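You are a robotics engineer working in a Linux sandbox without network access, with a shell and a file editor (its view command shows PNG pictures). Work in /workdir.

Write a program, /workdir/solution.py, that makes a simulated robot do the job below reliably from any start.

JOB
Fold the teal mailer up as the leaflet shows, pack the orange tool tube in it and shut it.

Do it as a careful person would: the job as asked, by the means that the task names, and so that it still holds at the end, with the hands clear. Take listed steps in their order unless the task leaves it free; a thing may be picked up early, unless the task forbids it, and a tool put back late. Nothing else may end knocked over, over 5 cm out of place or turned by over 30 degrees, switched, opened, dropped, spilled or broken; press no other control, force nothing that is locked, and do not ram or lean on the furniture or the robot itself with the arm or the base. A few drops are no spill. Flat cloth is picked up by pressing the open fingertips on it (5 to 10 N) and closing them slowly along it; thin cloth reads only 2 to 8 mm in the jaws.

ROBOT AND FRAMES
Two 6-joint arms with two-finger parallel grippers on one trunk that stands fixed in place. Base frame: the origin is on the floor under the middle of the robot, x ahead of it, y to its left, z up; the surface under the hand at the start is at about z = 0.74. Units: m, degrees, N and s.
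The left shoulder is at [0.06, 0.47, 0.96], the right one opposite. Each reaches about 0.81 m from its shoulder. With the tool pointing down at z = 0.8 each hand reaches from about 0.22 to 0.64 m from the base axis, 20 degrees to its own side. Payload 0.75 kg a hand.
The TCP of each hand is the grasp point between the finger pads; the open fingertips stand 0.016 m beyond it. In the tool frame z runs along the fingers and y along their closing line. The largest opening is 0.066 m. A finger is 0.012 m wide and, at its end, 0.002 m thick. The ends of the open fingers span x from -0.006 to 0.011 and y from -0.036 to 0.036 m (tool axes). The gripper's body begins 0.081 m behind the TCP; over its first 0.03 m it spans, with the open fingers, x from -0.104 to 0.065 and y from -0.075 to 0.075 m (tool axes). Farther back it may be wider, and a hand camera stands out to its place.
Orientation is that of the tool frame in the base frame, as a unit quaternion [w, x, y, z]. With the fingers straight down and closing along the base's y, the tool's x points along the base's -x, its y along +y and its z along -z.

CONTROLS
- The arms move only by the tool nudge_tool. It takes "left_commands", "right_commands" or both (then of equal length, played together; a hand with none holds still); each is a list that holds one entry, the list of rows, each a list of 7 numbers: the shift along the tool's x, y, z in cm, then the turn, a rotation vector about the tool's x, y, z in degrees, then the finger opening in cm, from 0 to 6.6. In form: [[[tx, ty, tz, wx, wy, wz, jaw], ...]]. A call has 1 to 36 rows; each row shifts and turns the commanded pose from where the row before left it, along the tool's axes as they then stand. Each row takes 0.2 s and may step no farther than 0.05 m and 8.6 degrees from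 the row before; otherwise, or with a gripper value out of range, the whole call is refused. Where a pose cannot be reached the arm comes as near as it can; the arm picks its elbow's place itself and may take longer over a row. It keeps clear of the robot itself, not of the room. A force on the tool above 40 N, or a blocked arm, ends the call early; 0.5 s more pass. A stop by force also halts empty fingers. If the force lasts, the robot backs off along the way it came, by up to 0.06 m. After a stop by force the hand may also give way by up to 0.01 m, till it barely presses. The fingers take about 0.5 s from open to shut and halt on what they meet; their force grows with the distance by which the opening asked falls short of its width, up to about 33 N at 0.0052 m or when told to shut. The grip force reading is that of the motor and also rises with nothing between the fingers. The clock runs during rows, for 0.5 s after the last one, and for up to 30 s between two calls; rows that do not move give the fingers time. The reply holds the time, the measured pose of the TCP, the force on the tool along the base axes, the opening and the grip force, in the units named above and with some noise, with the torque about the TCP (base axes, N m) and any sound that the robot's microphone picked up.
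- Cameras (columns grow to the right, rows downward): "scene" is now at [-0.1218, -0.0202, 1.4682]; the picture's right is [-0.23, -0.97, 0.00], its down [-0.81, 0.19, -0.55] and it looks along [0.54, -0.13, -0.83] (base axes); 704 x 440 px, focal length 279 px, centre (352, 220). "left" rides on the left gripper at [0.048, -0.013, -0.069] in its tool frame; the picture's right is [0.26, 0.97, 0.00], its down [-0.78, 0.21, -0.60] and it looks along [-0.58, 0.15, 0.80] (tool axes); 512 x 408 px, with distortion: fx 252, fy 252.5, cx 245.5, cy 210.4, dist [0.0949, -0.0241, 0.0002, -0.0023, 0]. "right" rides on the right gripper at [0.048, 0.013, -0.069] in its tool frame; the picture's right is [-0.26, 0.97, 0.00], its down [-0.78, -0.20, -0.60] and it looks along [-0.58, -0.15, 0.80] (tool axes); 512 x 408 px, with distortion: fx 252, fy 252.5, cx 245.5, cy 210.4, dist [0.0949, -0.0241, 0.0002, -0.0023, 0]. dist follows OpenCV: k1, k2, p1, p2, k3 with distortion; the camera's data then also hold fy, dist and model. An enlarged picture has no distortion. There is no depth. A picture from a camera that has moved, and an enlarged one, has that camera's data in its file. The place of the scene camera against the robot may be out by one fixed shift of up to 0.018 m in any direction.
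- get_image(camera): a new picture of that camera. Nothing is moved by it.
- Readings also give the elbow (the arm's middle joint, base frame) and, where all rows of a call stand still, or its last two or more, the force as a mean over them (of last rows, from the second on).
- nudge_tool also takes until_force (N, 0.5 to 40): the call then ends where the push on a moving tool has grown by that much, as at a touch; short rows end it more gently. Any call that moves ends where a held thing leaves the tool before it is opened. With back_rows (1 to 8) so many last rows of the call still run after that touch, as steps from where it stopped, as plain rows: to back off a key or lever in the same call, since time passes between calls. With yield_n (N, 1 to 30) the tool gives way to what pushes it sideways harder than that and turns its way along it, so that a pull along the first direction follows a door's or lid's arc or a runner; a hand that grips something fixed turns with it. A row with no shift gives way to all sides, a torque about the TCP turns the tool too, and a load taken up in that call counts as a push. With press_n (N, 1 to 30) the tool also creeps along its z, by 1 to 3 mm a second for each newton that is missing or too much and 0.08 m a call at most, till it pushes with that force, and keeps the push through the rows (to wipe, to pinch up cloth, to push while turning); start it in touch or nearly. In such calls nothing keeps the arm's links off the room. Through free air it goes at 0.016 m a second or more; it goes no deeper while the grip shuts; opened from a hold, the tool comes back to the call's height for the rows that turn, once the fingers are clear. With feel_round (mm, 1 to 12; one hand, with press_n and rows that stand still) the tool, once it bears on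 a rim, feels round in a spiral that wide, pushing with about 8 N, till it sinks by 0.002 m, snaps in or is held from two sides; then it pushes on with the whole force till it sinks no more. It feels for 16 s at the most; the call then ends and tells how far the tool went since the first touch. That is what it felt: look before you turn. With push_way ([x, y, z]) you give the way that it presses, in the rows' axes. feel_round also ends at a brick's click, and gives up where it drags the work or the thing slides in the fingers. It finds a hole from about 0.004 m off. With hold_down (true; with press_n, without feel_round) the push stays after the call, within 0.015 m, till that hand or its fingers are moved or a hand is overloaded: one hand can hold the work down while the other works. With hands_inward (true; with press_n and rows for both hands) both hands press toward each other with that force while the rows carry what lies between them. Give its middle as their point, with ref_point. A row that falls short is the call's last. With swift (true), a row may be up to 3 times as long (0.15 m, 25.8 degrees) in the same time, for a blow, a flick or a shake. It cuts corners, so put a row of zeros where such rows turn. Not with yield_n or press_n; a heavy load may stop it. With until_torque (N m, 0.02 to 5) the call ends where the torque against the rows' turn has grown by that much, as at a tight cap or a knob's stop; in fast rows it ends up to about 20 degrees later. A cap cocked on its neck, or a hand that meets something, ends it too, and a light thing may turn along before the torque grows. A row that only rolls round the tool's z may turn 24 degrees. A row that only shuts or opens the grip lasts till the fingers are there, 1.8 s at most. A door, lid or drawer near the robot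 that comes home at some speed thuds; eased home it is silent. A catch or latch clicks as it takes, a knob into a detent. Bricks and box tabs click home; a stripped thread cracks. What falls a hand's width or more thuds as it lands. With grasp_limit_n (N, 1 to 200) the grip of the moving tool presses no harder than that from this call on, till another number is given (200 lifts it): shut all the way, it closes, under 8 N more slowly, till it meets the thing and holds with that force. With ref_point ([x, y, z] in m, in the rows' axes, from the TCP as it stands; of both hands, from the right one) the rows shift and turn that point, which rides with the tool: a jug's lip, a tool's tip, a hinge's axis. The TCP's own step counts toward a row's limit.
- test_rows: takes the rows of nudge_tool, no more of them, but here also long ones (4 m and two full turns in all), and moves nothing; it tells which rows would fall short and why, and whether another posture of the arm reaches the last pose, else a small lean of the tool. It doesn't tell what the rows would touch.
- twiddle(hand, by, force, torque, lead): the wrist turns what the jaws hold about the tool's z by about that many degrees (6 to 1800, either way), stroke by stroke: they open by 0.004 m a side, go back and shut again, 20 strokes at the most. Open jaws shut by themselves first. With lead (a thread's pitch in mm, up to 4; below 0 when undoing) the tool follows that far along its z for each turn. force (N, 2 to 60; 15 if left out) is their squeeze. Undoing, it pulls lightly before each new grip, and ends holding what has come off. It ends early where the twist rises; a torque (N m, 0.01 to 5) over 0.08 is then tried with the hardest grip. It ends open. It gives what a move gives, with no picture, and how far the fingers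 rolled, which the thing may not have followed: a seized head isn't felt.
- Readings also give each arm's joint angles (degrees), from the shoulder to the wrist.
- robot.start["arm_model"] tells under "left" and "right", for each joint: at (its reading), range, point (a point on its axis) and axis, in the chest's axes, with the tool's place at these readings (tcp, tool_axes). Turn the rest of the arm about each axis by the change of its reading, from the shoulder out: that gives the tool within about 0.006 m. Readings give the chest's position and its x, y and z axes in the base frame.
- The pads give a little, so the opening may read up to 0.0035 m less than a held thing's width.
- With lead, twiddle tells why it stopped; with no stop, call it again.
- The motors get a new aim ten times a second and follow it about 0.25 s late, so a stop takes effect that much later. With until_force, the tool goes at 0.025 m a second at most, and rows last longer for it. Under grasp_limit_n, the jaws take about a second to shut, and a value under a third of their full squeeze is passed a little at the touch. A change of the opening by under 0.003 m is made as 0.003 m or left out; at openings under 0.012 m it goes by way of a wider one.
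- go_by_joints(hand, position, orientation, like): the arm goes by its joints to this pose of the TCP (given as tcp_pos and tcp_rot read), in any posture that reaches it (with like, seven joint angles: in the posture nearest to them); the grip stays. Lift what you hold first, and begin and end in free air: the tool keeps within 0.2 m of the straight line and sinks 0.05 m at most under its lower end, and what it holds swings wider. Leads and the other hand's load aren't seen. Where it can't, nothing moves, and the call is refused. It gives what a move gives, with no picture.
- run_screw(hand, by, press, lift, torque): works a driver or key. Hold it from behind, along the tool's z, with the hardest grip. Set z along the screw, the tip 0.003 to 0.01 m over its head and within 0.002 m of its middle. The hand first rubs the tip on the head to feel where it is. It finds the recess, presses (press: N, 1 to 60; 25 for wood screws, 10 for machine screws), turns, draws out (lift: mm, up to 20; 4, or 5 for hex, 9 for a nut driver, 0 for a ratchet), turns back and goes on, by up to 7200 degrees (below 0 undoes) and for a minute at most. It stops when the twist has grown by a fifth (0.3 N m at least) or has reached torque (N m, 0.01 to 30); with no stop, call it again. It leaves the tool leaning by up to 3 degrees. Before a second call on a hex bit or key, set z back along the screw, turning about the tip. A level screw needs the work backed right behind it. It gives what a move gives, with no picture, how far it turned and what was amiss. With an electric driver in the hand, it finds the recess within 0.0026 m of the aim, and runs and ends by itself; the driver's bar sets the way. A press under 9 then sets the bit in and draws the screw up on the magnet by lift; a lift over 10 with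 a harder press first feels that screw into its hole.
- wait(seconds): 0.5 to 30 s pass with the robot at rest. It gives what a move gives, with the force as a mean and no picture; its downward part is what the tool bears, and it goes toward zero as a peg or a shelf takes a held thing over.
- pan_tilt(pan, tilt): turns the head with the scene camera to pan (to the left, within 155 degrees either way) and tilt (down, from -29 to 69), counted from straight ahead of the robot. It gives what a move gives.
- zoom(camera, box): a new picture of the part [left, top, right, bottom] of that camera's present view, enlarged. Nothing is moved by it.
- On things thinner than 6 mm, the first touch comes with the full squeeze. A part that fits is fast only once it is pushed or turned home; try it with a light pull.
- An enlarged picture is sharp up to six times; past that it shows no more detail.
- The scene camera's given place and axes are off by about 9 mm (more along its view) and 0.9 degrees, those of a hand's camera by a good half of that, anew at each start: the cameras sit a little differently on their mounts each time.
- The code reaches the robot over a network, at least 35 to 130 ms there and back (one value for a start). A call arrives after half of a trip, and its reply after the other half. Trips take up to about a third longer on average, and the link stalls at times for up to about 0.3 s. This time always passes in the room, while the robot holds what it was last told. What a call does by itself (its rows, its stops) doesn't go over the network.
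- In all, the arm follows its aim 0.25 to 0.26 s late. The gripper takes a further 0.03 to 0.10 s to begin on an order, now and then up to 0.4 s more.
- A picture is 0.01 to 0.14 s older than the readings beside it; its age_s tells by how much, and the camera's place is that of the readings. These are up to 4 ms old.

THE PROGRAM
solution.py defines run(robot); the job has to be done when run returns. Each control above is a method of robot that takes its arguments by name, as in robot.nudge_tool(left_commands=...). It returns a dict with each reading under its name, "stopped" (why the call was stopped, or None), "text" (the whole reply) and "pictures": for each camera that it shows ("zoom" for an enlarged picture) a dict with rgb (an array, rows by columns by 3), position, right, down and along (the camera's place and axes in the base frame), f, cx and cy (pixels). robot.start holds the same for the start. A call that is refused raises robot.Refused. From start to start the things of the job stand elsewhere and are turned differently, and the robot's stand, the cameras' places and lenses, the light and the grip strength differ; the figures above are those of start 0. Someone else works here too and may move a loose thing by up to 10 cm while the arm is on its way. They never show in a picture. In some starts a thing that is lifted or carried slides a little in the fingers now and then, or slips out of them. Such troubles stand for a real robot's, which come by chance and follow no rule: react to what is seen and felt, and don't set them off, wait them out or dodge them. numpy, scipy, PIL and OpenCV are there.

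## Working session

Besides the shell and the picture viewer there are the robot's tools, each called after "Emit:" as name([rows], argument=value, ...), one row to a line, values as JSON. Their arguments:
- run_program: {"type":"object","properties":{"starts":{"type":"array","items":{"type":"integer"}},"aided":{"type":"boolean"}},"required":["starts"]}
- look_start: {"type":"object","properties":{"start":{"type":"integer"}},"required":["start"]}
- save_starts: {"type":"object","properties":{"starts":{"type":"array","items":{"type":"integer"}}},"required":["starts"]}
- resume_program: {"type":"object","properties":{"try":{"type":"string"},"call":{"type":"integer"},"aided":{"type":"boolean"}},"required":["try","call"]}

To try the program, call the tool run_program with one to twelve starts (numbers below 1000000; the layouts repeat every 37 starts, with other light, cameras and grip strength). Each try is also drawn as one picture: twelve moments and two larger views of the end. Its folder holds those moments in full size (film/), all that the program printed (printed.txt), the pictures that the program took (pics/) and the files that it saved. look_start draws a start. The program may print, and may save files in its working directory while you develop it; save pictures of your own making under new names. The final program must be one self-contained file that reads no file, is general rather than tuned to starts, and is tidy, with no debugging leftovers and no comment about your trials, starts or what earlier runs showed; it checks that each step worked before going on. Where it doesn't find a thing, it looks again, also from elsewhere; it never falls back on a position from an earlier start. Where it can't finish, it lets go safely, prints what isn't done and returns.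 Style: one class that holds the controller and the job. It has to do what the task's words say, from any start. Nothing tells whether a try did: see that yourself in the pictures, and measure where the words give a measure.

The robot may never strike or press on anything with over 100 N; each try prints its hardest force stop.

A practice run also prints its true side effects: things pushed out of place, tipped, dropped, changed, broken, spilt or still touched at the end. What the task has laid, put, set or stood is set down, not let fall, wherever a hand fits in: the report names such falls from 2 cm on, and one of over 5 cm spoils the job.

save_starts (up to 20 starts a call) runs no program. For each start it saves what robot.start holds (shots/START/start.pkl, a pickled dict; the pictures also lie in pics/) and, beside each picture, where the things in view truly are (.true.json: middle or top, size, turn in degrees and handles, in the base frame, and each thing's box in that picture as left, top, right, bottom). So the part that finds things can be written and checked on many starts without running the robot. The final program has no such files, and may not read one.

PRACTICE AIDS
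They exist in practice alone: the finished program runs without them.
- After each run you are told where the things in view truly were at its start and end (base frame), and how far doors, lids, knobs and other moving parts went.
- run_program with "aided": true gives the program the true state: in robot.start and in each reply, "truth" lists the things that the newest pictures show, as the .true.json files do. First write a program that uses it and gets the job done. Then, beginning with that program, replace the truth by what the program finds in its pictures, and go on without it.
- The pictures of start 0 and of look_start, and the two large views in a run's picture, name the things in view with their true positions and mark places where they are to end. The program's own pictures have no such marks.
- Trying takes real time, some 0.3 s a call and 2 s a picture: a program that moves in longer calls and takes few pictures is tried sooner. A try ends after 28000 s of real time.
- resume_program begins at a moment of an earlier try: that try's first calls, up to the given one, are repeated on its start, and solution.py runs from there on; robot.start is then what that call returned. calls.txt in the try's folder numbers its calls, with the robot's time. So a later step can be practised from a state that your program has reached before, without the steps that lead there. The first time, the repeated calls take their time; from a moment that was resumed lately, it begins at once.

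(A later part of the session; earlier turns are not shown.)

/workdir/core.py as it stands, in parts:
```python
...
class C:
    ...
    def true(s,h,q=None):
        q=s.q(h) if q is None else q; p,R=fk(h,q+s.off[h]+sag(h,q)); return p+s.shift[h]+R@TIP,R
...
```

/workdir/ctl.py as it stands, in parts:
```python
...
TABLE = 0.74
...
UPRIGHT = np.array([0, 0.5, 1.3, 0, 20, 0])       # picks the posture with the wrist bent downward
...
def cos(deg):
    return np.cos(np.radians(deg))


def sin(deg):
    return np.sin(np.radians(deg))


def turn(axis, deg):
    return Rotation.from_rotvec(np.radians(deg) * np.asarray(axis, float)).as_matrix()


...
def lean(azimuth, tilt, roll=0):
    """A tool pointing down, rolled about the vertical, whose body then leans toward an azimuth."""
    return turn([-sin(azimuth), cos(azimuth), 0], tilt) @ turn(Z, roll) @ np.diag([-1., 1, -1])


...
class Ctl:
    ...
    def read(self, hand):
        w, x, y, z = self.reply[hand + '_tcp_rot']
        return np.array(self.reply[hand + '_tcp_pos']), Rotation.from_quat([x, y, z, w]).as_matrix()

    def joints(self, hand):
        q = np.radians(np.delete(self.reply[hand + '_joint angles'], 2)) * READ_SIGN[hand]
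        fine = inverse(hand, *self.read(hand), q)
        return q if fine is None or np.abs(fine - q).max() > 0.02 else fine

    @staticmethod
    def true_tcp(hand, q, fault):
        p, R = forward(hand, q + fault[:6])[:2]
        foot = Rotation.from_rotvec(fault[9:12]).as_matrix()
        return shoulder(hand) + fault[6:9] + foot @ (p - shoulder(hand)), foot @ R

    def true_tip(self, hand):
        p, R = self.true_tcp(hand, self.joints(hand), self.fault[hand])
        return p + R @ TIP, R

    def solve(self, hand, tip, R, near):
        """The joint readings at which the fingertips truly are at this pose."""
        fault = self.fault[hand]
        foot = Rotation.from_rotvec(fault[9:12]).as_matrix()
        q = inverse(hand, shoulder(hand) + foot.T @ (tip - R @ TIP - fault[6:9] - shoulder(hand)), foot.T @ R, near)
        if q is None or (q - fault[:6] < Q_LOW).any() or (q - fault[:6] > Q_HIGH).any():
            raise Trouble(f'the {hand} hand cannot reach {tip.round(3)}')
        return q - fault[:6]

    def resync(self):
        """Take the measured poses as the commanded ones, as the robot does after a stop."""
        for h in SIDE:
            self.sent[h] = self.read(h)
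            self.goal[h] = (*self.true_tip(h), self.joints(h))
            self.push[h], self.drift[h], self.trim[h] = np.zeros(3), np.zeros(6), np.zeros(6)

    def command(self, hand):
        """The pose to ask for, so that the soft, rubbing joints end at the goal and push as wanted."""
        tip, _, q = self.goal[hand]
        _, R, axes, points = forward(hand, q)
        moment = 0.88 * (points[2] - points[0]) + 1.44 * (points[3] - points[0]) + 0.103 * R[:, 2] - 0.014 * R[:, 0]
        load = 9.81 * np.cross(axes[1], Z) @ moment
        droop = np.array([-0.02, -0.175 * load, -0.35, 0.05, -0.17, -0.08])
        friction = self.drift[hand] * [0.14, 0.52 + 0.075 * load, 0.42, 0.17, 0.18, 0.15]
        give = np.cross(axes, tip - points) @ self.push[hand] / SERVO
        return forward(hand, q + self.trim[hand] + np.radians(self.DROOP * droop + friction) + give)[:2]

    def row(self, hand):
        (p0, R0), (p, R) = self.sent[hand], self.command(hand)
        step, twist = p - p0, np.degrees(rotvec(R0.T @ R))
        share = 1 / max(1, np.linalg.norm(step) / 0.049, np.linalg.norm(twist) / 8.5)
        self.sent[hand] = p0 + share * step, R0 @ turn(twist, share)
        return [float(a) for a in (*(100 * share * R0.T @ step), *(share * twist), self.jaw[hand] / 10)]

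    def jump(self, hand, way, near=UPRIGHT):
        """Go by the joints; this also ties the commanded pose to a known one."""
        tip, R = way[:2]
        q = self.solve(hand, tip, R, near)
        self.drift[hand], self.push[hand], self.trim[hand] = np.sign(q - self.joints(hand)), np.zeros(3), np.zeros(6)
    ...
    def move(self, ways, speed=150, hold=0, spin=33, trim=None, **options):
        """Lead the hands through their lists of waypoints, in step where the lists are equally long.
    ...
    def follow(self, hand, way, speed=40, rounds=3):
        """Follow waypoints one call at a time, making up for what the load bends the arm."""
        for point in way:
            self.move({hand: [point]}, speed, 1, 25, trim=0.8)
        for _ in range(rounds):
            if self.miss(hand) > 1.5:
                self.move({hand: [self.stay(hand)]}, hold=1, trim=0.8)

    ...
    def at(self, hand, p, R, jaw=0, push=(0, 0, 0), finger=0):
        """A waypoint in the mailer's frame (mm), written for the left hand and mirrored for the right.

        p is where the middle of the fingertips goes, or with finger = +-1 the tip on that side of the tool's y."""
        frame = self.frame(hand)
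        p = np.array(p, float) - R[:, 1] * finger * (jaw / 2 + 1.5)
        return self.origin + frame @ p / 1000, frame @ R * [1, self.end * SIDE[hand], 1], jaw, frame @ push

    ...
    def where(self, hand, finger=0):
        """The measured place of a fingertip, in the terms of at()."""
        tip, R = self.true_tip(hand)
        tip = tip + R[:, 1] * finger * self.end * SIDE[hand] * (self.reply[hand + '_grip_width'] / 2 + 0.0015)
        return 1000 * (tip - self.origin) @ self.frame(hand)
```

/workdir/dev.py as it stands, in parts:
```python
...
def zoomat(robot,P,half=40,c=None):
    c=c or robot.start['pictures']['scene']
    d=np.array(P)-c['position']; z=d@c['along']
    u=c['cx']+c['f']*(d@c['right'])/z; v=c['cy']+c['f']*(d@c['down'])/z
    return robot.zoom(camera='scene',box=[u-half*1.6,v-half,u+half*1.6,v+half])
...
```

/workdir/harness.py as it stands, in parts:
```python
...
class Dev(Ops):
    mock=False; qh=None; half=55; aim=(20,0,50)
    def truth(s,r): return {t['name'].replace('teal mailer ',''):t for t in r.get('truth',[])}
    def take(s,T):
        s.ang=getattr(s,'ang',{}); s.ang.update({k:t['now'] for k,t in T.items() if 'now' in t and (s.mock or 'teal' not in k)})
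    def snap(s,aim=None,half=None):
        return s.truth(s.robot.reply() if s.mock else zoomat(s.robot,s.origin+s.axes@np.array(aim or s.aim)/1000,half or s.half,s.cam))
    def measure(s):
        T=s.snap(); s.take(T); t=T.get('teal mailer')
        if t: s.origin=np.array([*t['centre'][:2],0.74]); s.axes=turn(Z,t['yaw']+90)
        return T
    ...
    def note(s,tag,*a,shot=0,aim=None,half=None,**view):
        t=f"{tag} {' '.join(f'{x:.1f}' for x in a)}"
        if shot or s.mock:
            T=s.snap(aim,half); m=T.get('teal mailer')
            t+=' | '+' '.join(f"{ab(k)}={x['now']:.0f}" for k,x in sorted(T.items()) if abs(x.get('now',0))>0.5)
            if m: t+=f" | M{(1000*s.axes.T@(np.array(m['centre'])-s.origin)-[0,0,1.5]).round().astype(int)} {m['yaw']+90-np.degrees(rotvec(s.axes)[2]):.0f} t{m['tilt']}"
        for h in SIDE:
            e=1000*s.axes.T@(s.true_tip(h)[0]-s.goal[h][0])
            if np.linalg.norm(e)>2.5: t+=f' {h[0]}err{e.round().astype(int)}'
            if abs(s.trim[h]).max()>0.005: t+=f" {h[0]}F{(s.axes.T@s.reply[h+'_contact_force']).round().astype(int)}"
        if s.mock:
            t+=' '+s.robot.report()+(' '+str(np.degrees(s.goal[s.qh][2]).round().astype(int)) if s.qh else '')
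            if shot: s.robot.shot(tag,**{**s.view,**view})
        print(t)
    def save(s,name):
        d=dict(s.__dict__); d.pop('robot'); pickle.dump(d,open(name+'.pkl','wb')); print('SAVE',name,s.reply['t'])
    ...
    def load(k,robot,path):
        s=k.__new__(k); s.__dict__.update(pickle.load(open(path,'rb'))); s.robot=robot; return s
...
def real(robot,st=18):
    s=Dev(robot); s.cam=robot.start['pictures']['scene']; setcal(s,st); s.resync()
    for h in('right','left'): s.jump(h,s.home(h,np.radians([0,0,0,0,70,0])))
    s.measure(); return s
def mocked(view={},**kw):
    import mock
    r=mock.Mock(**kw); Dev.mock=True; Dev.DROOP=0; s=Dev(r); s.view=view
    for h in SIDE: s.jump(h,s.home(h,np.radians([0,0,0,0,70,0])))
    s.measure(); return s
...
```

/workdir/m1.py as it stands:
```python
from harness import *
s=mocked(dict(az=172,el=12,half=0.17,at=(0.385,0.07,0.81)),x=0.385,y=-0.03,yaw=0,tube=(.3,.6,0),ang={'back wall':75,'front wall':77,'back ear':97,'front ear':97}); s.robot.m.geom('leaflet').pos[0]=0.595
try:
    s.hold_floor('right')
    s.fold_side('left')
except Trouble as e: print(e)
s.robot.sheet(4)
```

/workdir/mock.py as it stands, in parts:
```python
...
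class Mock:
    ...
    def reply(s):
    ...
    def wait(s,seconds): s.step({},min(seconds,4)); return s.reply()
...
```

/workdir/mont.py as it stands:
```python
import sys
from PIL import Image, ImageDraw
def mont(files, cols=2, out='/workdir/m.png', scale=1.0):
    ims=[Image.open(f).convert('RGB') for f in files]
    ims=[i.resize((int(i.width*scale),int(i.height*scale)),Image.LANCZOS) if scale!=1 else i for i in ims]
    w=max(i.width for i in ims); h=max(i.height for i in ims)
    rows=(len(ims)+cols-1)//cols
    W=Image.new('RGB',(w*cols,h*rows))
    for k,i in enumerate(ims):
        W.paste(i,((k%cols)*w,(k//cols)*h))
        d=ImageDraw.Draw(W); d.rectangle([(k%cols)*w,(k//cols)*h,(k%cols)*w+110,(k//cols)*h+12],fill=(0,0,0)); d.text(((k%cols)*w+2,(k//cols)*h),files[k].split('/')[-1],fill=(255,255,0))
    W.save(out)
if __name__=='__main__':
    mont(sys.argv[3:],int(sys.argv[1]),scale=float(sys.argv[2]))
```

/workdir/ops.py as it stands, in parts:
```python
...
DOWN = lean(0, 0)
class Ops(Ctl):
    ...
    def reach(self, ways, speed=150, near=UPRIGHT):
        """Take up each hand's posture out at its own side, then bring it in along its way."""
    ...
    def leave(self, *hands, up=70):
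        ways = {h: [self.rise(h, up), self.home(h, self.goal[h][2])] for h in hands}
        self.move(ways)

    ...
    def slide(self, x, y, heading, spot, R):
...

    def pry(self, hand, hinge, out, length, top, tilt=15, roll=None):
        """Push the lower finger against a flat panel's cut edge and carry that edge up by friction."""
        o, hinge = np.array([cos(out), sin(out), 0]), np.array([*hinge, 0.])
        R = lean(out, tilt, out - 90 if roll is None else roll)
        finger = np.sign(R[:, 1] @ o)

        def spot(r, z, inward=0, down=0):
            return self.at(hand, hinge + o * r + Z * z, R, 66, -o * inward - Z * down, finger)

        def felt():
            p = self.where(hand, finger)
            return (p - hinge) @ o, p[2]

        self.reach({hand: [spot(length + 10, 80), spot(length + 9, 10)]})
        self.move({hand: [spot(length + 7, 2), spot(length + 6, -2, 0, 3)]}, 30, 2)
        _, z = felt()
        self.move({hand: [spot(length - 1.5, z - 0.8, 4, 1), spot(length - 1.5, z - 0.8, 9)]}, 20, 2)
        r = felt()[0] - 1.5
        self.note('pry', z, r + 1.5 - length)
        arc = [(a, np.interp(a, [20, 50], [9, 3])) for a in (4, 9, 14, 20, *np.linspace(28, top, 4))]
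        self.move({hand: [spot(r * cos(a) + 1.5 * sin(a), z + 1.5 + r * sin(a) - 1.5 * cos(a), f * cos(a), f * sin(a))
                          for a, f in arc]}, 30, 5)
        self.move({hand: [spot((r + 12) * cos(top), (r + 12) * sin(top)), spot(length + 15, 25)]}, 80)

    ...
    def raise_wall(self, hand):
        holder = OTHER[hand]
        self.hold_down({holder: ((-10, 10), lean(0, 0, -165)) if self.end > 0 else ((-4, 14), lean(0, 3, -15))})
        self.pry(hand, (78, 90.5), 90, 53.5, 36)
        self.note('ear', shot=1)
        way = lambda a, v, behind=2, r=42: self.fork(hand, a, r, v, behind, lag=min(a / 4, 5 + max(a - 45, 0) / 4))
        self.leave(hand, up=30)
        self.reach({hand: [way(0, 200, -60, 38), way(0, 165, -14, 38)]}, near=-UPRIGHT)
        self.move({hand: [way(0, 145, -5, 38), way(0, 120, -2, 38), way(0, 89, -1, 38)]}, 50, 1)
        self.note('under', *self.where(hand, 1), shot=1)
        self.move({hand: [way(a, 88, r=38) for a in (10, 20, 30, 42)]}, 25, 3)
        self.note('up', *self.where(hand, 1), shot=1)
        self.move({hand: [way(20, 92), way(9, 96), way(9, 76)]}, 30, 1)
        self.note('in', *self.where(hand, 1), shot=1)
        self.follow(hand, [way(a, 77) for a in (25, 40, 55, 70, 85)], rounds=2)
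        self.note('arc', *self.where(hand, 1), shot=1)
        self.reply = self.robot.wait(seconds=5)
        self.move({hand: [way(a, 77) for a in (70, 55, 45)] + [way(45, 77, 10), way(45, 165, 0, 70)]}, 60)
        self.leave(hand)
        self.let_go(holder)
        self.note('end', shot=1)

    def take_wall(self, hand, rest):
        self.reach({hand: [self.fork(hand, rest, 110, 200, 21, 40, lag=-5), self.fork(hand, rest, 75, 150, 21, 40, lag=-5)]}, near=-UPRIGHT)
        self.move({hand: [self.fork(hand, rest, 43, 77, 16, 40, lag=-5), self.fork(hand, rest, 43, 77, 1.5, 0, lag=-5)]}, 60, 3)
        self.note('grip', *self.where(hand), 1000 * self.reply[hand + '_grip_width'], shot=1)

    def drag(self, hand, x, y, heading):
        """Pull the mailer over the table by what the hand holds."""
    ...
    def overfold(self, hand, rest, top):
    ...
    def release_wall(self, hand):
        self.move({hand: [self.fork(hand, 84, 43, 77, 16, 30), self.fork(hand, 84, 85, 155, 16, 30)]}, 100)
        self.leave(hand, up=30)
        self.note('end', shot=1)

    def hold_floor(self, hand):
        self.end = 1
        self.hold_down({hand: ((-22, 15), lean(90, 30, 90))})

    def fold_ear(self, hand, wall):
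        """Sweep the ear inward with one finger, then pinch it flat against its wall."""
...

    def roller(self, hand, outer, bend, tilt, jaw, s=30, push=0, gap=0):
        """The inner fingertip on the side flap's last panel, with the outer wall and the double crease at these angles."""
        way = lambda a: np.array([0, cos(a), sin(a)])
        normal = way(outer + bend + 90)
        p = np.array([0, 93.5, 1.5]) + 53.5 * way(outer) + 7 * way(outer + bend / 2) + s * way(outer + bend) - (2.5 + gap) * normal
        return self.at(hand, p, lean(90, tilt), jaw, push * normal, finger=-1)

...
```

View /workdir/m.png

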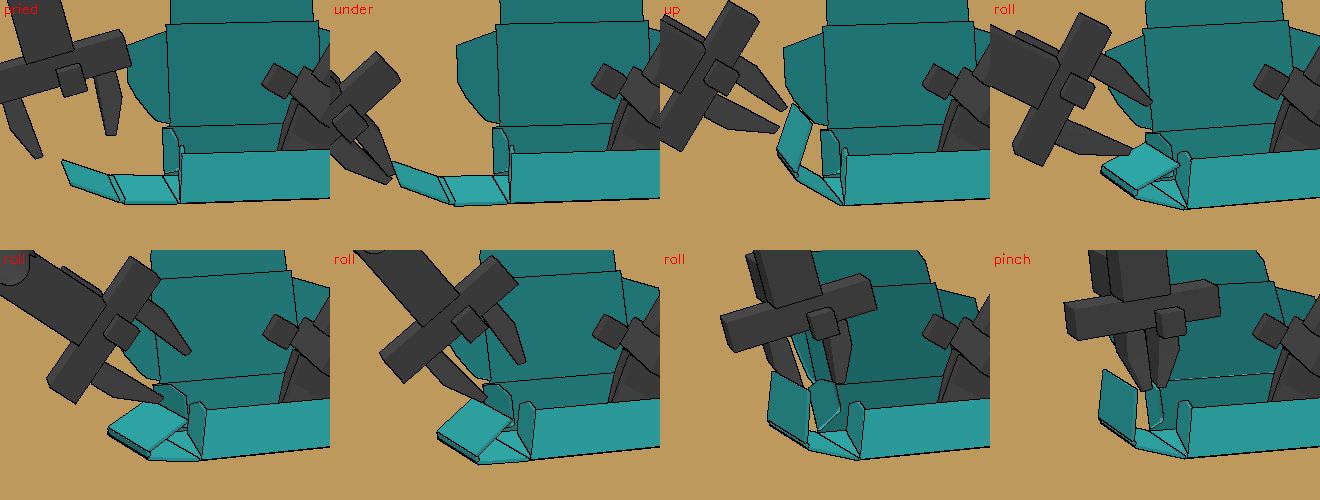

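```bash
cd /workdir && cat > m2.py <<'E'
from harness import *
s=mocked({},x=0.385,y=-0.03,yaw=0,tube=(.3,.6,0))
for roll,pitch in((0,20),(0,30),(180,0),(180,-15),(180,15)):
  for near in(UPRIGHT,-UPRIGHT):
    q=None; out=[]
    for tilt,v,z in((60,190,10),(45,100,60),(30,90,50),(15,90,40),(0,90,28)):
        R=lean(90,tilt)@turn(Y,-pitch)@turn(Z,roll)
        try: q=s.solve('left',*s.at('left',(0,v,z),R)[:2],near if q is None else q); out.append(np.degrees(q[3:]).round().astype(int).tolist())
        except Trouble: out.append(None)
    print(roll,pitch,R[:,2].round(2),out)
E
python m2.py
```

```text
0 20 [ 0.34  0.   -0.94] [[-137, 55, 94], [-135, 19, 77], [-19, 7, -38], [18, 26, -72], [24, 46, -74]]
0 20 [ 0.34  0.   -0.94] [[43, -55, -86], [45, -19, -103], [-19, 7, -38], [18, 26, -72], [24, 46, -74]]
0 30 [ 0.5   0.   -0.87] [[24, -61, -76], [1, -22, -64], [-74, -10, 14], [-130, -24, 74], [-139, -42, 89]]
0 30 [ 0.5   0.   -0.87] [[24, -61, -76], [1, -22, -64], [-74, -10, 14], [-130, -24, 74], [-139, -42, 89]]
180 0 [ 0.  0. -1.] [[-99, 55, -112], [-77, 35, -153], [-41, 34, 168], [-14, 45, 141], [0, 62, 128]]
180 0 [ 0.  0. -1.] [[81, -55, 68], [103, -35, 27], [139, -34, -12], [166, -45, -39], None]
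180 -15 [-0.26  0.   -0.97] [[-77, 64, -129], [-62, 54, -165], [-41, 55, 170], [-24, 64, 150], [-11, 79, 136]]
180 -15 [-0.26  0.   -0.97] [[103, -64, 51], [118, -54, 15], [139, -55, -10], [156, -64, -30], [169, -79, -44]]
180 15 [ 0.26  0.   -0.97] [[-128, 54, -91], [-117, 21, -119], [-35, 12, 159], [7, 29, 119], [17, 48, 112]]
180 15 [ 0.26  0.   -0.97] [[52, -54, 89], [63, -21, 61], [145, -12, -21], [7, 29, 119], [17, 48, 112]]
```

```bash
cd /workdir && python - <<'E'
import pickle
d=pickle.load(open('shots/4/start.pkl','rb'))
m=d['arm_model']['left']
print([j['range'] for j in (m['joints'] if 'joints' in m else m)] if not isinstance(m,list) else [j.get('range') for j in m])
E
python - <<'E'
s=open('/workdir/ops.py').read()
s=s.replace("def pry(self, hand, hinge, out, length, top, tilt=15, roll=None):","def pry(self, hand, hinge, out, length, top, R, near=UPRIGHT):")
s=s.replace("        R = lean(out, tilt, out - 90 if roll is None else roll)\n","")
s=s.replace("self.reach({hand: [spot(length + 10, 80), spot(length + 9, 10)]})","self.reach({hand: [spot(length + 10, 80), spot(length + 9, 10)]}, near=near)")
s=s.replace("self.pry(hand, (78, 90.5), 90, 53.5, 36)","self.pry(hand, (78, 90.5), 90, 53.5, 36, lean(90, 15))")
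i=s.index("    def roller(")
s=s[:i]+'''    @staticmethod
    def astride(tilt, pitch=8):
        """The tool across a side wall, leaning outward, its camera bracket toward the front."""
        return lean(90, tilt) @ turn(Y, pitch) @ turn(Z, 180)

    def roller(self, hand, outer, bend, tilt, jaw, s=27, push=0, gap=0, u=-20):
        """The inner fingertip on the side flap's last panel, with the outer wall and the double crease at these angles."""
        way = lambda a: np.array([0, cos(a), sin(a)])
        normal = way(outer + bend + 90)
        p = np.array([u, 93.5, 1.5]) + 53.5 * way(outer) + 7 * way(outer + bend / 2) + s * way(outer + bend) - (2.5 + gap) * normal
        return self.at(hand, p, self.astride(tilt), jaw, push * normal, finger=1)

    def raise_side(self, hand):
        self.pry(hand, (0, 150), 90, 56.5, 55, self.astride(15, 0), -UPRIGHT)
        self.note('pried', shot=1)
        flat = lambda v, z: self.at(hand, (-10, v, z), self.astride(57, 0), 66, finger=-1)

        def way(a, tilt, gap=0, r=42):
            p = np.array([-10, 93.5, 1.5]) + turn(X, a) @ [0, r, -2.5 - gap]
            return self.at(hand, p, self.astride(tilt, 0), 66, finger=-1)

        self.move({hand: [flat(235, 40), flat(222, 6)]}, 80)
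        self.move({hand: [flat(205, 3), flat(190, 4), flat(170, 10), flat(150, 14), flat(135, 14)]}, 40, 1)
        self.note('under', *self.where(hand, -1), shot=1)
        self.follow(hand, [way(45, 50), way(70, 42), way(90, 33), way(101, 28)], rounds=2)
        self.note('up', *self.where(hand, -1), shot=1)
        self.reply = self.robot.wait(seconds=5)
        self.move({hand: [way(75, 33), way(52, 33), way(52, 33, 6), way(52, 33, 15, 120)]}, 80)
        self.note('free', shot=1)

    def roll_side(self, hand, outer, bend):
        way = lambda *a, **k: self.roller(hand, *a, **k)
        self.move({hand: [way(outer, bend, 60, 44, gap=55, s=60), way(outer, bend, 60, 44, gap=12)]}, 80)
        self.note('before', shot=1)
        for a in ((75, 42, 60, 46), (90, 62, 55, 48), (90, 90, 40, 44), (90, 115, 27, 38), (90, 140, 14, 30)):
            self.move({hand: [way(*a, push=4)]}, 30, 1, 20)
            self.note('roll', *a, *self.where(hand, 1), shot=1)
        self.move({hand: [self.at(hand, (-26, 90, 28), self.astride(4), 0)]}, 30, 3)
        self.note('pinch', *self.where(hand), 1000 * self.reply[hand + '_grip_width'], shot=1)
        print(self.reply['text'][-300:])
'''
open('/workdir/ops.py','w').write(s)
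E
cd /workdir; sed -i "s/    s.fold_side('left')/    s.raise_side('left'); s.roll_side('left',55,20)/" m1.py; time python m1.py | sed 's/rbe=97 rfe=97//' | cut -c1-330
```

```text
pry 0.1 2.7 | bw=74 fw=77 lbe=97 lfe=97 liw=-3 low=3 lwt=-3  row=1 | M[2 3 0] 0 t0 lerr[-1  4  1] rerr[2 4 3] T[-2  1 26] [L f-1|table 20] [L f-1|L inner 5]
pried  | bw=74 fw=77 lbe=97 lfe=97 liw=9 low=2 lwt=12  row=1 | M[2 1 0] 0 t0 rerr[2 4 3] T[-1 -3 25] [L f-1|L inner 6]
under -11.0 137.1 9.3 | bw=74 fw=77 lbe=97 lfe=97 liw=9 low=18 lwt=12  row=1 | M[1 1 0] 1 t0 lerr[-1  2 -5] rerr[2 4 2] T[1 2 6] [L f-1|L inner 2] [L f-1|L top 1] [L f-1|L outer 3]
up -4.6 93.3 39.9 | bw=72 fw=74 lbe=100 lfe=102 liw=10 low=93 lwt=12 l=-1  row=1 | M[-1 -1  0] 3 t0 lerr[ 5  5 -3] lF[-3 18  5] rerr[2 3 3] T[-5  8 29] [L f-1|L outer 14] [L front ear|L outer 15] [L back ear|L outer 14] [front|L outer 6] [back|L outer 5]
free  | bw=74 fw=77 lbe=97 lfe=97 liw=9 low=51 lwt=12  row=1 | M[-1 -2  0] 3 t0 rerr[3 4 2] T[-8 -8 43] [front|L outer 5] [L front ear|L outer 13] [back|L outer 3] [L back ear|L outer 13] [L f-1|L outer 12]
before  | bw=74 fw=77 lbe=97 lfe=97 liw=9 low=51 lwt=12  row=1 | M[-1 -2  0] 4 t0 rerr[3 4 2] T[-7 -7 42] 
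roll 75.0 42.0 60.0 46.0 -21.3 93.4 84.0 | bw=74 fw=77 lbe=97 lfe=97 liw=22 low=71 lwt=28  row=1 | M[-3 -2  0] 4 t0 lerr[-1 -3 -1] rerr[2 4 2] T[-8 -7 43] [L f1|L inner 3]
roll 90.0 62.0 55.0 48.0 -23.9 65.9 71.9 | bw=74 fw=77 lbe=97 lfe=97 liw=34 low=86 lwt=40  row=1 | M[-6 -2  0] 7 t0 lerr[-4 -1 -4] rerr[-1  4  2] T[-19 -14  59] [L f1|L inner 5] [L f-1|L outer 3]
roll 90.0 90.0 40.0 44.0 -19.2 62.1 64.7 | bw=74 fw=77 lbe=97 lfe=97 liw=42 llw=-1 low=86 lwt=48 l=-1  row=2 | M[-9 -1  0] 10 t0 lerr[1 1 2] rerr[-3  5  2] T[ 1  4 11] [L f-1|L outer 4] [L f1|L inner 4] NEAR [L cam|L wing 0]
roll 90.0 115.0 27.0 38.0 -20.2 59.6 54.4 | bw=74 fw=76 lbe=106 lfe=99 liw=57 llw=-3 low=92 lwt=47 l=-3  row=2 | M[-11  -1   0] 11 t0 lerr[ 0 -2  5] rerr[-4  6  2] T[-1 -2 36] [L cam|L wing 1] [L f-1|L outer 5] [L front ear|L outer 9] [L back ear|L outer 7] [L back ear|L inner 21] [L f1|L inner 9] NEAR [L cam|L wing -0]
roll 90.0 140.0 14.0 30.0 -21.5 65.4 42.3 | bw=75 fw=77 lbe=95 lfe=95 liw=84 llw=-4 low=90 lwt=47 l=-6  row=1 | M[-13   1   0] 13 t0 lerr[-2 -2  4] rerr[-5  7  2] T[-25  -8  63] [L front ear|L outer 4] [L back ear|L outer 4] [L back ear|L inner 34] [L f1|L inner 12] [L f-1|L outer 11] [L front ear|L inner 2] [L back ear|L top 24
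pinch -22.3 88.5 35.5 18.3 | bw=77 fw=79 lbe=90 lfe=90 liw=114 llw=-3 low=89 lwt=45 l=-6  row=1 | M[-13   1   0] 13 t0 lerr[ 4 -1  8] rerr[-5  7  2] T[ 5  5 19] [L front ear|L outer 5] [L front ear|L top 25] [L front ear|L inner 27] [L back ear|L outer 3] [L back ear|L top 205] [L back ear|L inner 182] [L f-1|L outer 32] [L f1|L
Traceback (most recent call last):
  File "<stdin>", line 4, in <module>
TypeError: string indices must be integers, not 'str'

real	0m3.662s
user	0m3.816s
sys	0m0.038s
```

View /workdir/m.png

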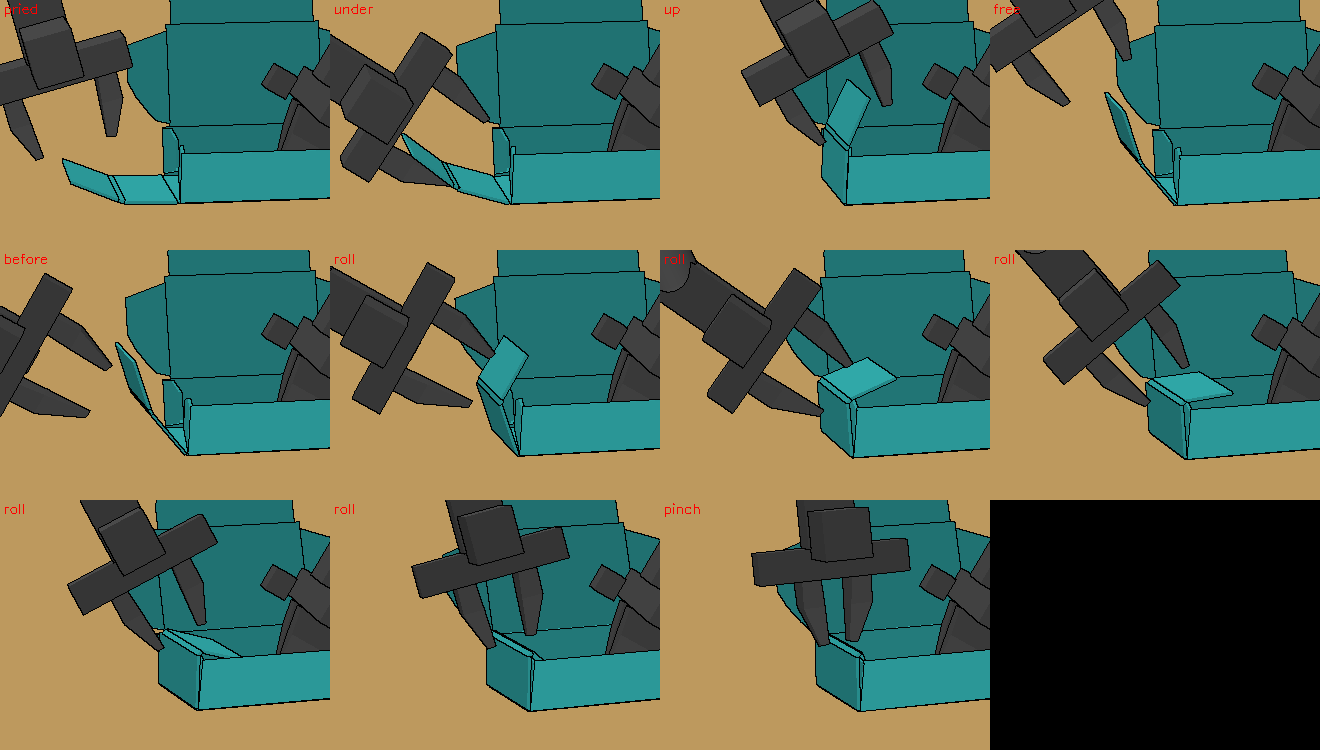

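```bash
cd /workdir && python - <<'E'
import json,glob,pickle,numpy as np
d=pickle.load(open('shots/4/start.pkl','rb')); m=d['arm_model']['left']; print([v['range'] for v in m.values() if isinstance(v,dict) and 'range' in v] or str(m)[:400])
for st in range(20):
    f=glob.glob(f'shots/{st}/pics/*scene*.true.json')
    if not f: continue
    T=json.load(open(f[0])); T=T if isinstance(T,list) else T.get('things',T)
    c=lambda t:np.array(t.get('centre',t.get('top')))
    o=[t for t in T if 'mailer' not in t['name'] and 'tube' not in t['name']]
    L=sorted([t for t in o if c(t)[1]>0],key=lambda t:c(t)[1])[:2]; R=sorted([t for t in o if c(t)[1]<0],key=lambda t:-c(t)[1])[:2]
    M=[t for t in T if t['name']=='teal mailer']; U=[t for t in T if 'tube' in t['name']]
    print(st,'M',M and c(M[0])[:2].round(2),'T',U and c(U[0])[:2].round(2),[(t['name'][:12],*c(t)[:2].round(2).tolist()) for t in L+R])
E
python mont.py 4 0.55 $(for i in 1 2 3 5 6 7 8 9 10 11 12 13; do ls shots/$i/pics/*scene*.png | head -1; done)
```

```text
{'at': [-26.64, 4.99, 0.0, 104.35, -0.15, 72.84, -26.62], 'range': [[-175.0, 175.0], [-104.0, 70.0], [0.0, 0.0], [2.0, 178.0], [-175.0, 175.0], [-105.0, 126.0], [-175.0, 175.0]], 'point': [[0.06, 0.47, -0.048], [0.06, 0.47, 0.0], [0.06, 0.47, 0.0], [0.1364, 0.5083, 0.2937], [0.305, 0.5929, 0.2274], [0.3894, 0.6352, 0.1943], [0.3857, 0.6337, 0.0896]], 'axis': [[0.0, 0.0, -1.0], [-0.4484, 0.8938, 0.
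0 M [ 0.34 -0.04] T [0.52 0.15] [('pin block', 0.48, 0.58), ('drilled hub', 0.44, 0.69)]
1 M [ 0.36 -0.02] T [0.47 0.24] [('red hose plu', 0.28, -0.32)]
2 M [ 0.26 -0.02] T [0.43 0.12] []
3 M [0.29 0.02] T [0.51 0.08] []
4 M [ 0.34 -0.16] T [0.59 0.01] [('pin block', 0.48, 0.48), ('drilled hub', 0.44, 0.59)]
5 M [ 0.28 -0.02] T [0.54 0.05] []
6 M [ 0.25 -0.05] T [0.44 0.14] []
7 M [ 0.4  -0.08] T [0.52 0.2 ] [('red hose plu', 0.33, -0.37), ('blue hose pl', 0.38, -0.39)]
8 M [ 0.32 -0.04] T [0.54 0.09] []
9 M [0.31 0.  ] T [0.52 0.22] []
10 M [ 0.32 -0.14] T [0.47 0.03] [('leaflet', 0.72, -0.26)]
11 M [ 0.33 -0.01] T [0.48 0.18] []
12 M [ 0.39 -0.11] T [0.55 0.1 ] []
13 M [0.26 0.13] T [0.49 0.28] []
14 M [ 0.28 -0.07] T [0.5  0.09] [('red hose plu', 0.28, -0.42), ('yellow hose ', 0.37, -0.44)]
15 M [0.35 0.02] T [0.56 0.13] []
16 M [ 0.24 -0.04] T [0.45 0.14] []
17 M [0.33 0.09] T [0.52 0.21] []
18 M [ 0.32 -0.05] T [0.54 0.15] []
19 M [ 0.33 -0.12] T [0.5  0.04] []
```

View /workdir/m.png

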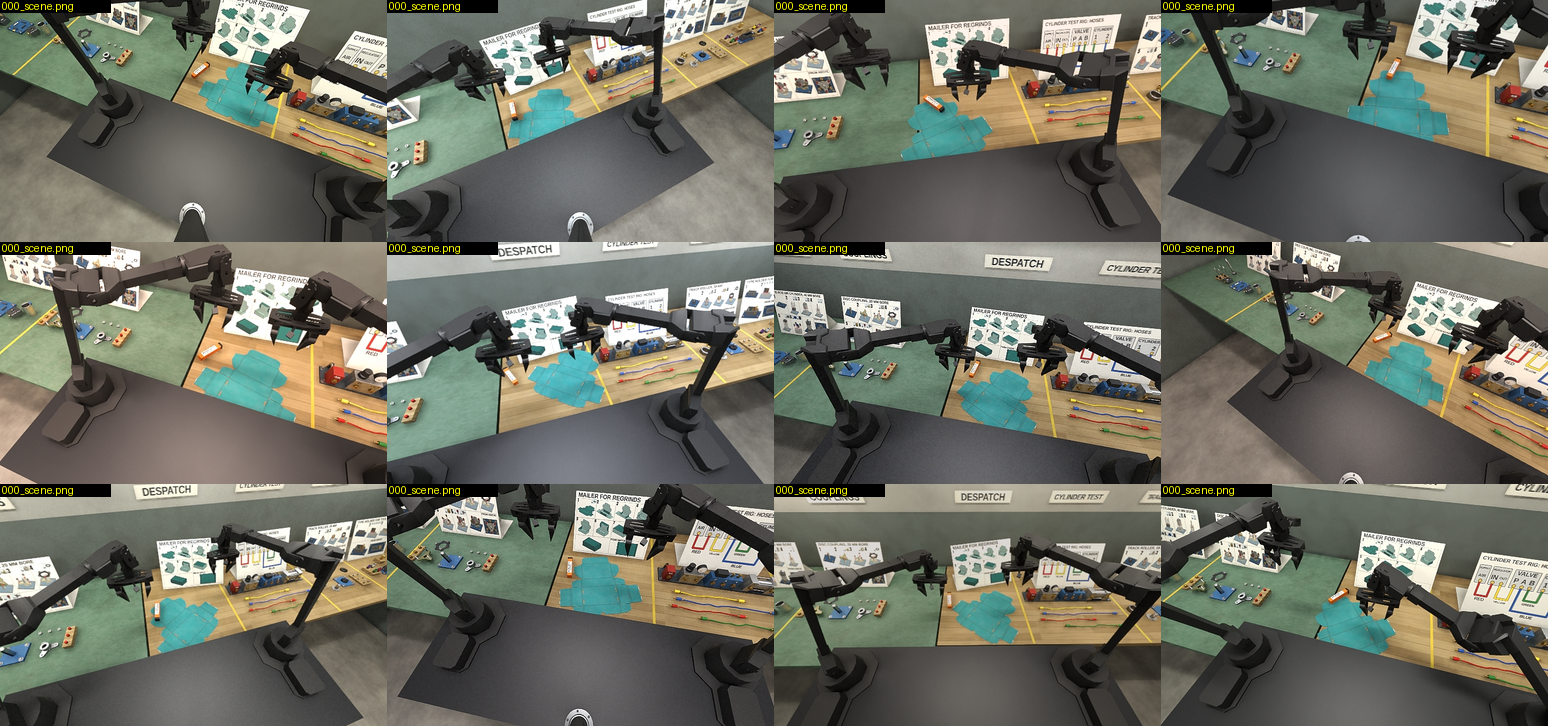

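```bash
cd /workdir && ls runs/026_start4/pics/*left.png | wc -l; python mont.py 3 0.8 $(ls runs/026_start4/pics/*left.png | sed -n '3p;9p;15p;22p;30p;38p')
```

```text
33
```

View /workdir/m.png

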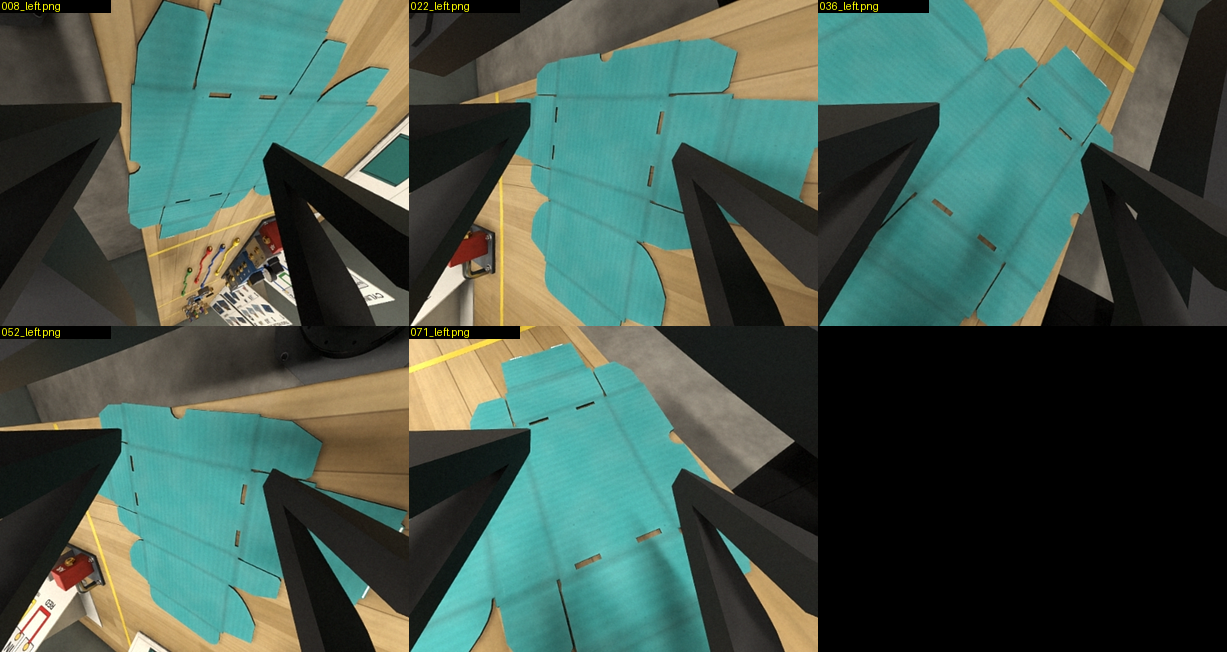

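```bash
cd /workdir
cat >> ops.py <<'E'

    def lift_tube(self, hand, centre, heading):
        """Take the tube across its middle from above; heading is that of its long axis."""
        R = lean(0, 0, heading)
        spot = lambda z, jaw: (np.array([*centre[:2], TABLE + z / 1000]), R, jaw, 0 * Z)
        self.reach({hand: [spot(110, 55), spot(40, 55)]})
        self.move({hand: [spot(7, 55)]}, 60, 1)
        self.move({hand: [spot(7, 0)]}, hold=4)
        self.note('tube', 1000 * self.reply[hand + '_grip_width'])
        self.move({hand: [spot(100, 0)]}, 100)

    def park_tube(self, hand, x, y):
        spot = lambda z, jaw: (np.array([x, y, TABLE + z / 1000]), DOWN, jaw, 0 * Z)
        self.move({hand: [spot(100, 0), spot(20, 0)]})
        self.move({hand: [spot(6, 0)]}, 40, 2)
        self.move({hand: [spot(6, 45)]}, hold=2)
        self.leave(hand)
E
cat > solution.py <<'E'
import sys; sys.path.insert(0,'/workdir')
from harness import *
def run(robot):
    s=real(robot); s.quiet=True
    t=s.snap((200,150,0),40)['orange tool tube']
    s.lift_tube('left',t['centre'],t['yaw']); s.park_tube('left',0.48,0.31)
    zoomat(robot,(0.35,0.22,0.74),20,s.cam)
    s.slide(0.29,0,0,(0,115),DOWN); s.measure()
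    s.raise_wall('left'); s.measure()
    s.take_wall('left',47); s.drag('left',0.36,0,0); s.overfold('left',47,139); s.drag('left',0.42,0,0); s.release_wall('left'); s.measure(); s.end=-1
    s.raise_wall('left'); s.measure()
    s.take_wall('left',50); s.overfold('left',50,139); s.drag('left',0.385,0,0); s.release_wall('left'); s.measure(); s.save('a'); s.quiet=False
    s.half=35; s.aim=(0,60,30)
    s.hold_floor('right'); s.note('held',shot=1); s.fold_ear('left',76); s.end=-1; s.fold_ear('left',78); s.end=1; s.save('b')
E
python - <<'E'
s=open('/workdir/harness.py').read()
s=s.replace("""        t=f"{tag} {' '""","""        if s.quiet: return
        t=f"{tag} {' '""").replace("qh=None;","qh=None; quiet=False;")
open('/workdir/harness.py','w').write(s)
E
```

```text
(no output)
```

Emit:
run_program(starts=[18], aided=true)

```text
start 18: the program crashed; ended at 295 s after 129 calls; force stops 1, the hardest at 42 N; side effects: mailer is still touched; mailer front is still touched; mailer left front ear is still touched; picture: runs/032_start18/film.png
truly, at the start (base frame, m): teal mailer middle [0.322, -0.048, 0.741], turned -89.0 degrees; orange tool tube middle [0.538, 0.152, 0.753], turned -7.0 degrees; teal mailer inside top [0.326, -0.048, 0.743], turned -89.0 degrees; teal mailer right back ear middle [0.406, -0.161, 0.741], turned to 0.0 degrees (shut 90.0, open 0.0); teal mailer right wall top middle [0.325, -0.198, 0.741], turned to 0.0 degrees (shut 90.0, open 0.0); teal mailer right outer wall middle [0.325, -0.168, 0.741], turned to -0.0 degrees (shut 90.0, open 0.0); teal mailer right inner wall middle [0.326, -0.228, 0.741], turned to 0.0 degrees (shut 90.0, open 0.0); teal mailer left wall top middle [0.319, 0.101, 0.741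], turned to 0.0 degrees (shut 90.0, open 0.0); teal mailer left inner wall middle [0.319, 0.131, 0.741], turned to 0.0 degrees (shut 90.0, open 0.0); teal mailer left outer wall middle [0.32, 0.072, 0.741], turned to -0.0 degrees (shut 90.0, open 0.0); teal mailer right lid wing middle [0.49, -0.146, 0.741], turned to 0.0 degrees (shut 90.0, open 0.0); teal mailer right front ear middle [0.243, -0.165, 0.741], turned to -0.0 degrees (shut 90.0, open 0.0); teal mailer left back ear middle [0.402, 0.068, 0.741], turned to 0.0 degrees (shut 90.0, open 0.0); teal mailer back wall middle [0.406, -0.047, 0.741], turned to -0.0 degrees (shut 90.0, open 0.0); teal mailer left front ear middle [0.238, 0.065, 0.741], turned to -0.0 degrees (shut 90.0, open 0.0); teal mailer lid middle [0.487, -0.045, 0.741], turned to -0.0 degrees (shut 90.0, open 0.0)
truly, at the end (base frame, m): teal mailer middle [0.391, -0.011, 0.741], turned -92.0 degrees; orange tool tube middle [0.478, 0.31, 0.753], turned 0.0 degrees; teal mailer inside top [0.395, -0.011, 0.743], turned -92.0 degrees; teal mailer left front ear middle [0.359, 0.094, 0.766], turned to 55.5 degrees (shut 90.0, open 0.0); teal mailer front wall middle [0.336, -0.009, 0.768], turned to 92.6 degrees (shut 90.0, open 0.0); teal mailer left outer wall middle [0.395, 0.109, 0.741], turned to -0.0 degrees (shut 90.0, open 0.0); teal mailer back wall middle [0.454, -0.013, 0.767], turned to 74.8 degrees (shut 90.0, open 0.0); teal mailer right front ear middle [0.331, -0.124, 0.767], turned to -1.0 degrees (shut 90.0, open 0.0); teal mailer right outer wall middle [0.387, -0.131, 0.742], turned to 0.4 degrees (shut 90.0, open 0.0); teal mailer left wall top middle [0.396, 0.139, 0.742], turned to 1.0 degrees (shut 90.0, open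 0.0); teal mailer left inner wall middle [0.397, 0.168, 0.742], turned to -0.0 degrees (shut 90.0, open 0.0); teal mailer left back ear middle [0.434, 0.072, 0.772], turned to 102.8 degrees (shut 90.0, open 0.0); teal mailer right back ear middle [0.45, -0.128, 0.766], turned to -0.4 degrees (shut 90.0, open 0.0); teal mailer right wall top middle [0.386, -0.161, 0.742], turned to 0.4 degrees (shut 90.0, open 0.0); teal mailer lid middle [0.475, -0.014, 0.846], turned to 0.4 degrees (shut 90.0, open 0.0); teal mailer right inner wall middle [0.385, -0.19, 0.742], turned to -0.0 degrees (shut 90.0, open 0.0)
truly, parts that move: teal mailer right back ear turns from 90 (shut) to 0 (open) degrees: 0 at the start, -10.2 to 0.1 on the way, -0.4 at the end; teal mailer right wall top turns from 90 (shut) to 0 (open) degrees: 0 at the start, 0 to 0.7 on the way, 0.4 at the end; teal mailer right outer wall turns from 90 (shut) to 0 (open) degrees: -0 at the start, -0.4 to 0.8 on the way, 0.4 at the end; teal mailer right inner wall turns from 90 (shut) to 0 (open) degrees: 0 at the start, 0 to 0 on the way, -0 at the end; teal mailer left wall top turns from 90 (shut) to 0 (open) degrees: 0 at the start, 0 to 3 on the way, 1 at the end; teal mailer left inner wall turns from 90 (shut) to 0 (open) degrees: 0 at the start, 0 to 0 on the way, -0 at the end; teal mailer left outer wall turns from 90 (shut) to 0 (open) degrees: -0 at the start, -3 to 2.6 on the way, -0 at the end; teal mailer right lid wing turns from 90 (shut) to 0 (open) degrees: 0 at the start, 0 to 0 on the way, 0 at the end
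SAVE a 248.4
held  | bw=72 fw=85 lfe=2 low=1 lwt=1 rfe=-1 | M[0 1 0] -1 t0 rerr[ 3 -1  3]
behind 75.4 116.3 32.1 | bw=73 fw=85 lbe=5 lfe=2 llw=-1 low=1 lwt=1 rfe=-1 | M[0 1 0] -1 t0 rerr[3 0 3]
swept 49.4 71.1 42.8 | bw=67 fw=85 lbe=137 lfe=2 llw=-1 low=1 lwt=1 rfe=-1 | M[0 1 0] -1 t0 lerr[ 4 -5  4] rerr[3 0 3]
pinched 65.8 71.9 39.2 5.0 | bw=77 fw=85 lbe=172 lfe=2 llw=1 low=1 lwt=1 rfe=-1 | M[0 2 0] 0 t0 lerr[ 3 -4  4] rerr[3 0 3]
end  | bw=75 fw=85 lbe=103 lfe=2 low=1 lwt=1 rfe=-1 | M[0 2 0] 0 t0 lerr[ 0  1 -2] rerr[3 0 3]
behind 71.0 114.5 35.8 | bw=75 fw=85 lbe=103 lfe=2 low=1 lwt=1 rfe=-1 | M[1 2 0] 0 t0 lerr[ 1 -2  3] rerr[3 0 3]
Traceback (most recent call last):
  File "solution.py", line 14, in run
    s.hold_floor('right'); s.note('held',shot=1); s.fold_ear('left',76); s.end=-1; s.fold_ear('left',78); s.end=1; s.save('b')
                                                                                   ~~~~~~~~~~^^^^^^^^^^^
  File "/workdir/ops.py", line 161, in fold_ear
    self.move({hand: [way(*a, push=(0, -f * sin(e), f * cos(e))) for *a, f, e in (
    ~~~~~~~~~^^^^^^^^^^^^^^^^^^^^^^^^^^^^^^^^^^^^^^^^^^^^^^^^^^^^^^^^^^^^^^^^^^^^^
  File "/workdir/ctl.py", line 206, in move
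    raise Trouble(self.reply['stopped'])
ctl.Trouble: stopped in row 12 (left hand): the force on the tool passed its limit at 42 N (the readings are from after the stop); the commanded pose is now the measured one
```

```bash
cd /workdir && ls runs/032_start18/ runs/032_start18/film; tail -22 runs/032_start18/calls.txt | tr '\n' ';'; python mont.py 3 0.6 $(ls runs/032_start18/pics/*zoom*.png | sed -n '3p') $(ls runs/032_start18/pics/*zoom*.png | tail -4) $(ls runs/032_start18/film/* | tail -1)
```

```text
runs/032_start18/:
a.pkl
calls.txt
film
film.png
pics
printed.txt
solution.py

runs/032_start18/film:
00_0s.png
01_20s.png
02_39s.png
03_59s.png
04_78s.png
05_99s.png
06_119s.png
07_149s.png
08_178s.png
09_212s.png
10_252s.png
11_295s.png
108 248.5 s zoom;109 252.2 s go_by_joints;110 255.9 s nudge_tool;111 257.9 s nudge_tool;112 258.0 s zoom;113 259.5 s go_by_joints;114 262.7 s nudge_tool;115 264.4 s nudge_tool;116 264.5 s zoom;117 267.9 s nudge_tool;118 268.0 s zoom;119 269.6 s nudge_tool;120 278.1 s wait;121 278.2 s zoom;122 281.4 s nudge_tool;123 284.0 s nudge_tool;124 284.1 s zoom;125 285.6 s go_by_joints;126 289.8 s nudge_tool;127 291.6 s nudge_tool;128 291.6 s zoom;129 294.6 s nudge_tool;
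```

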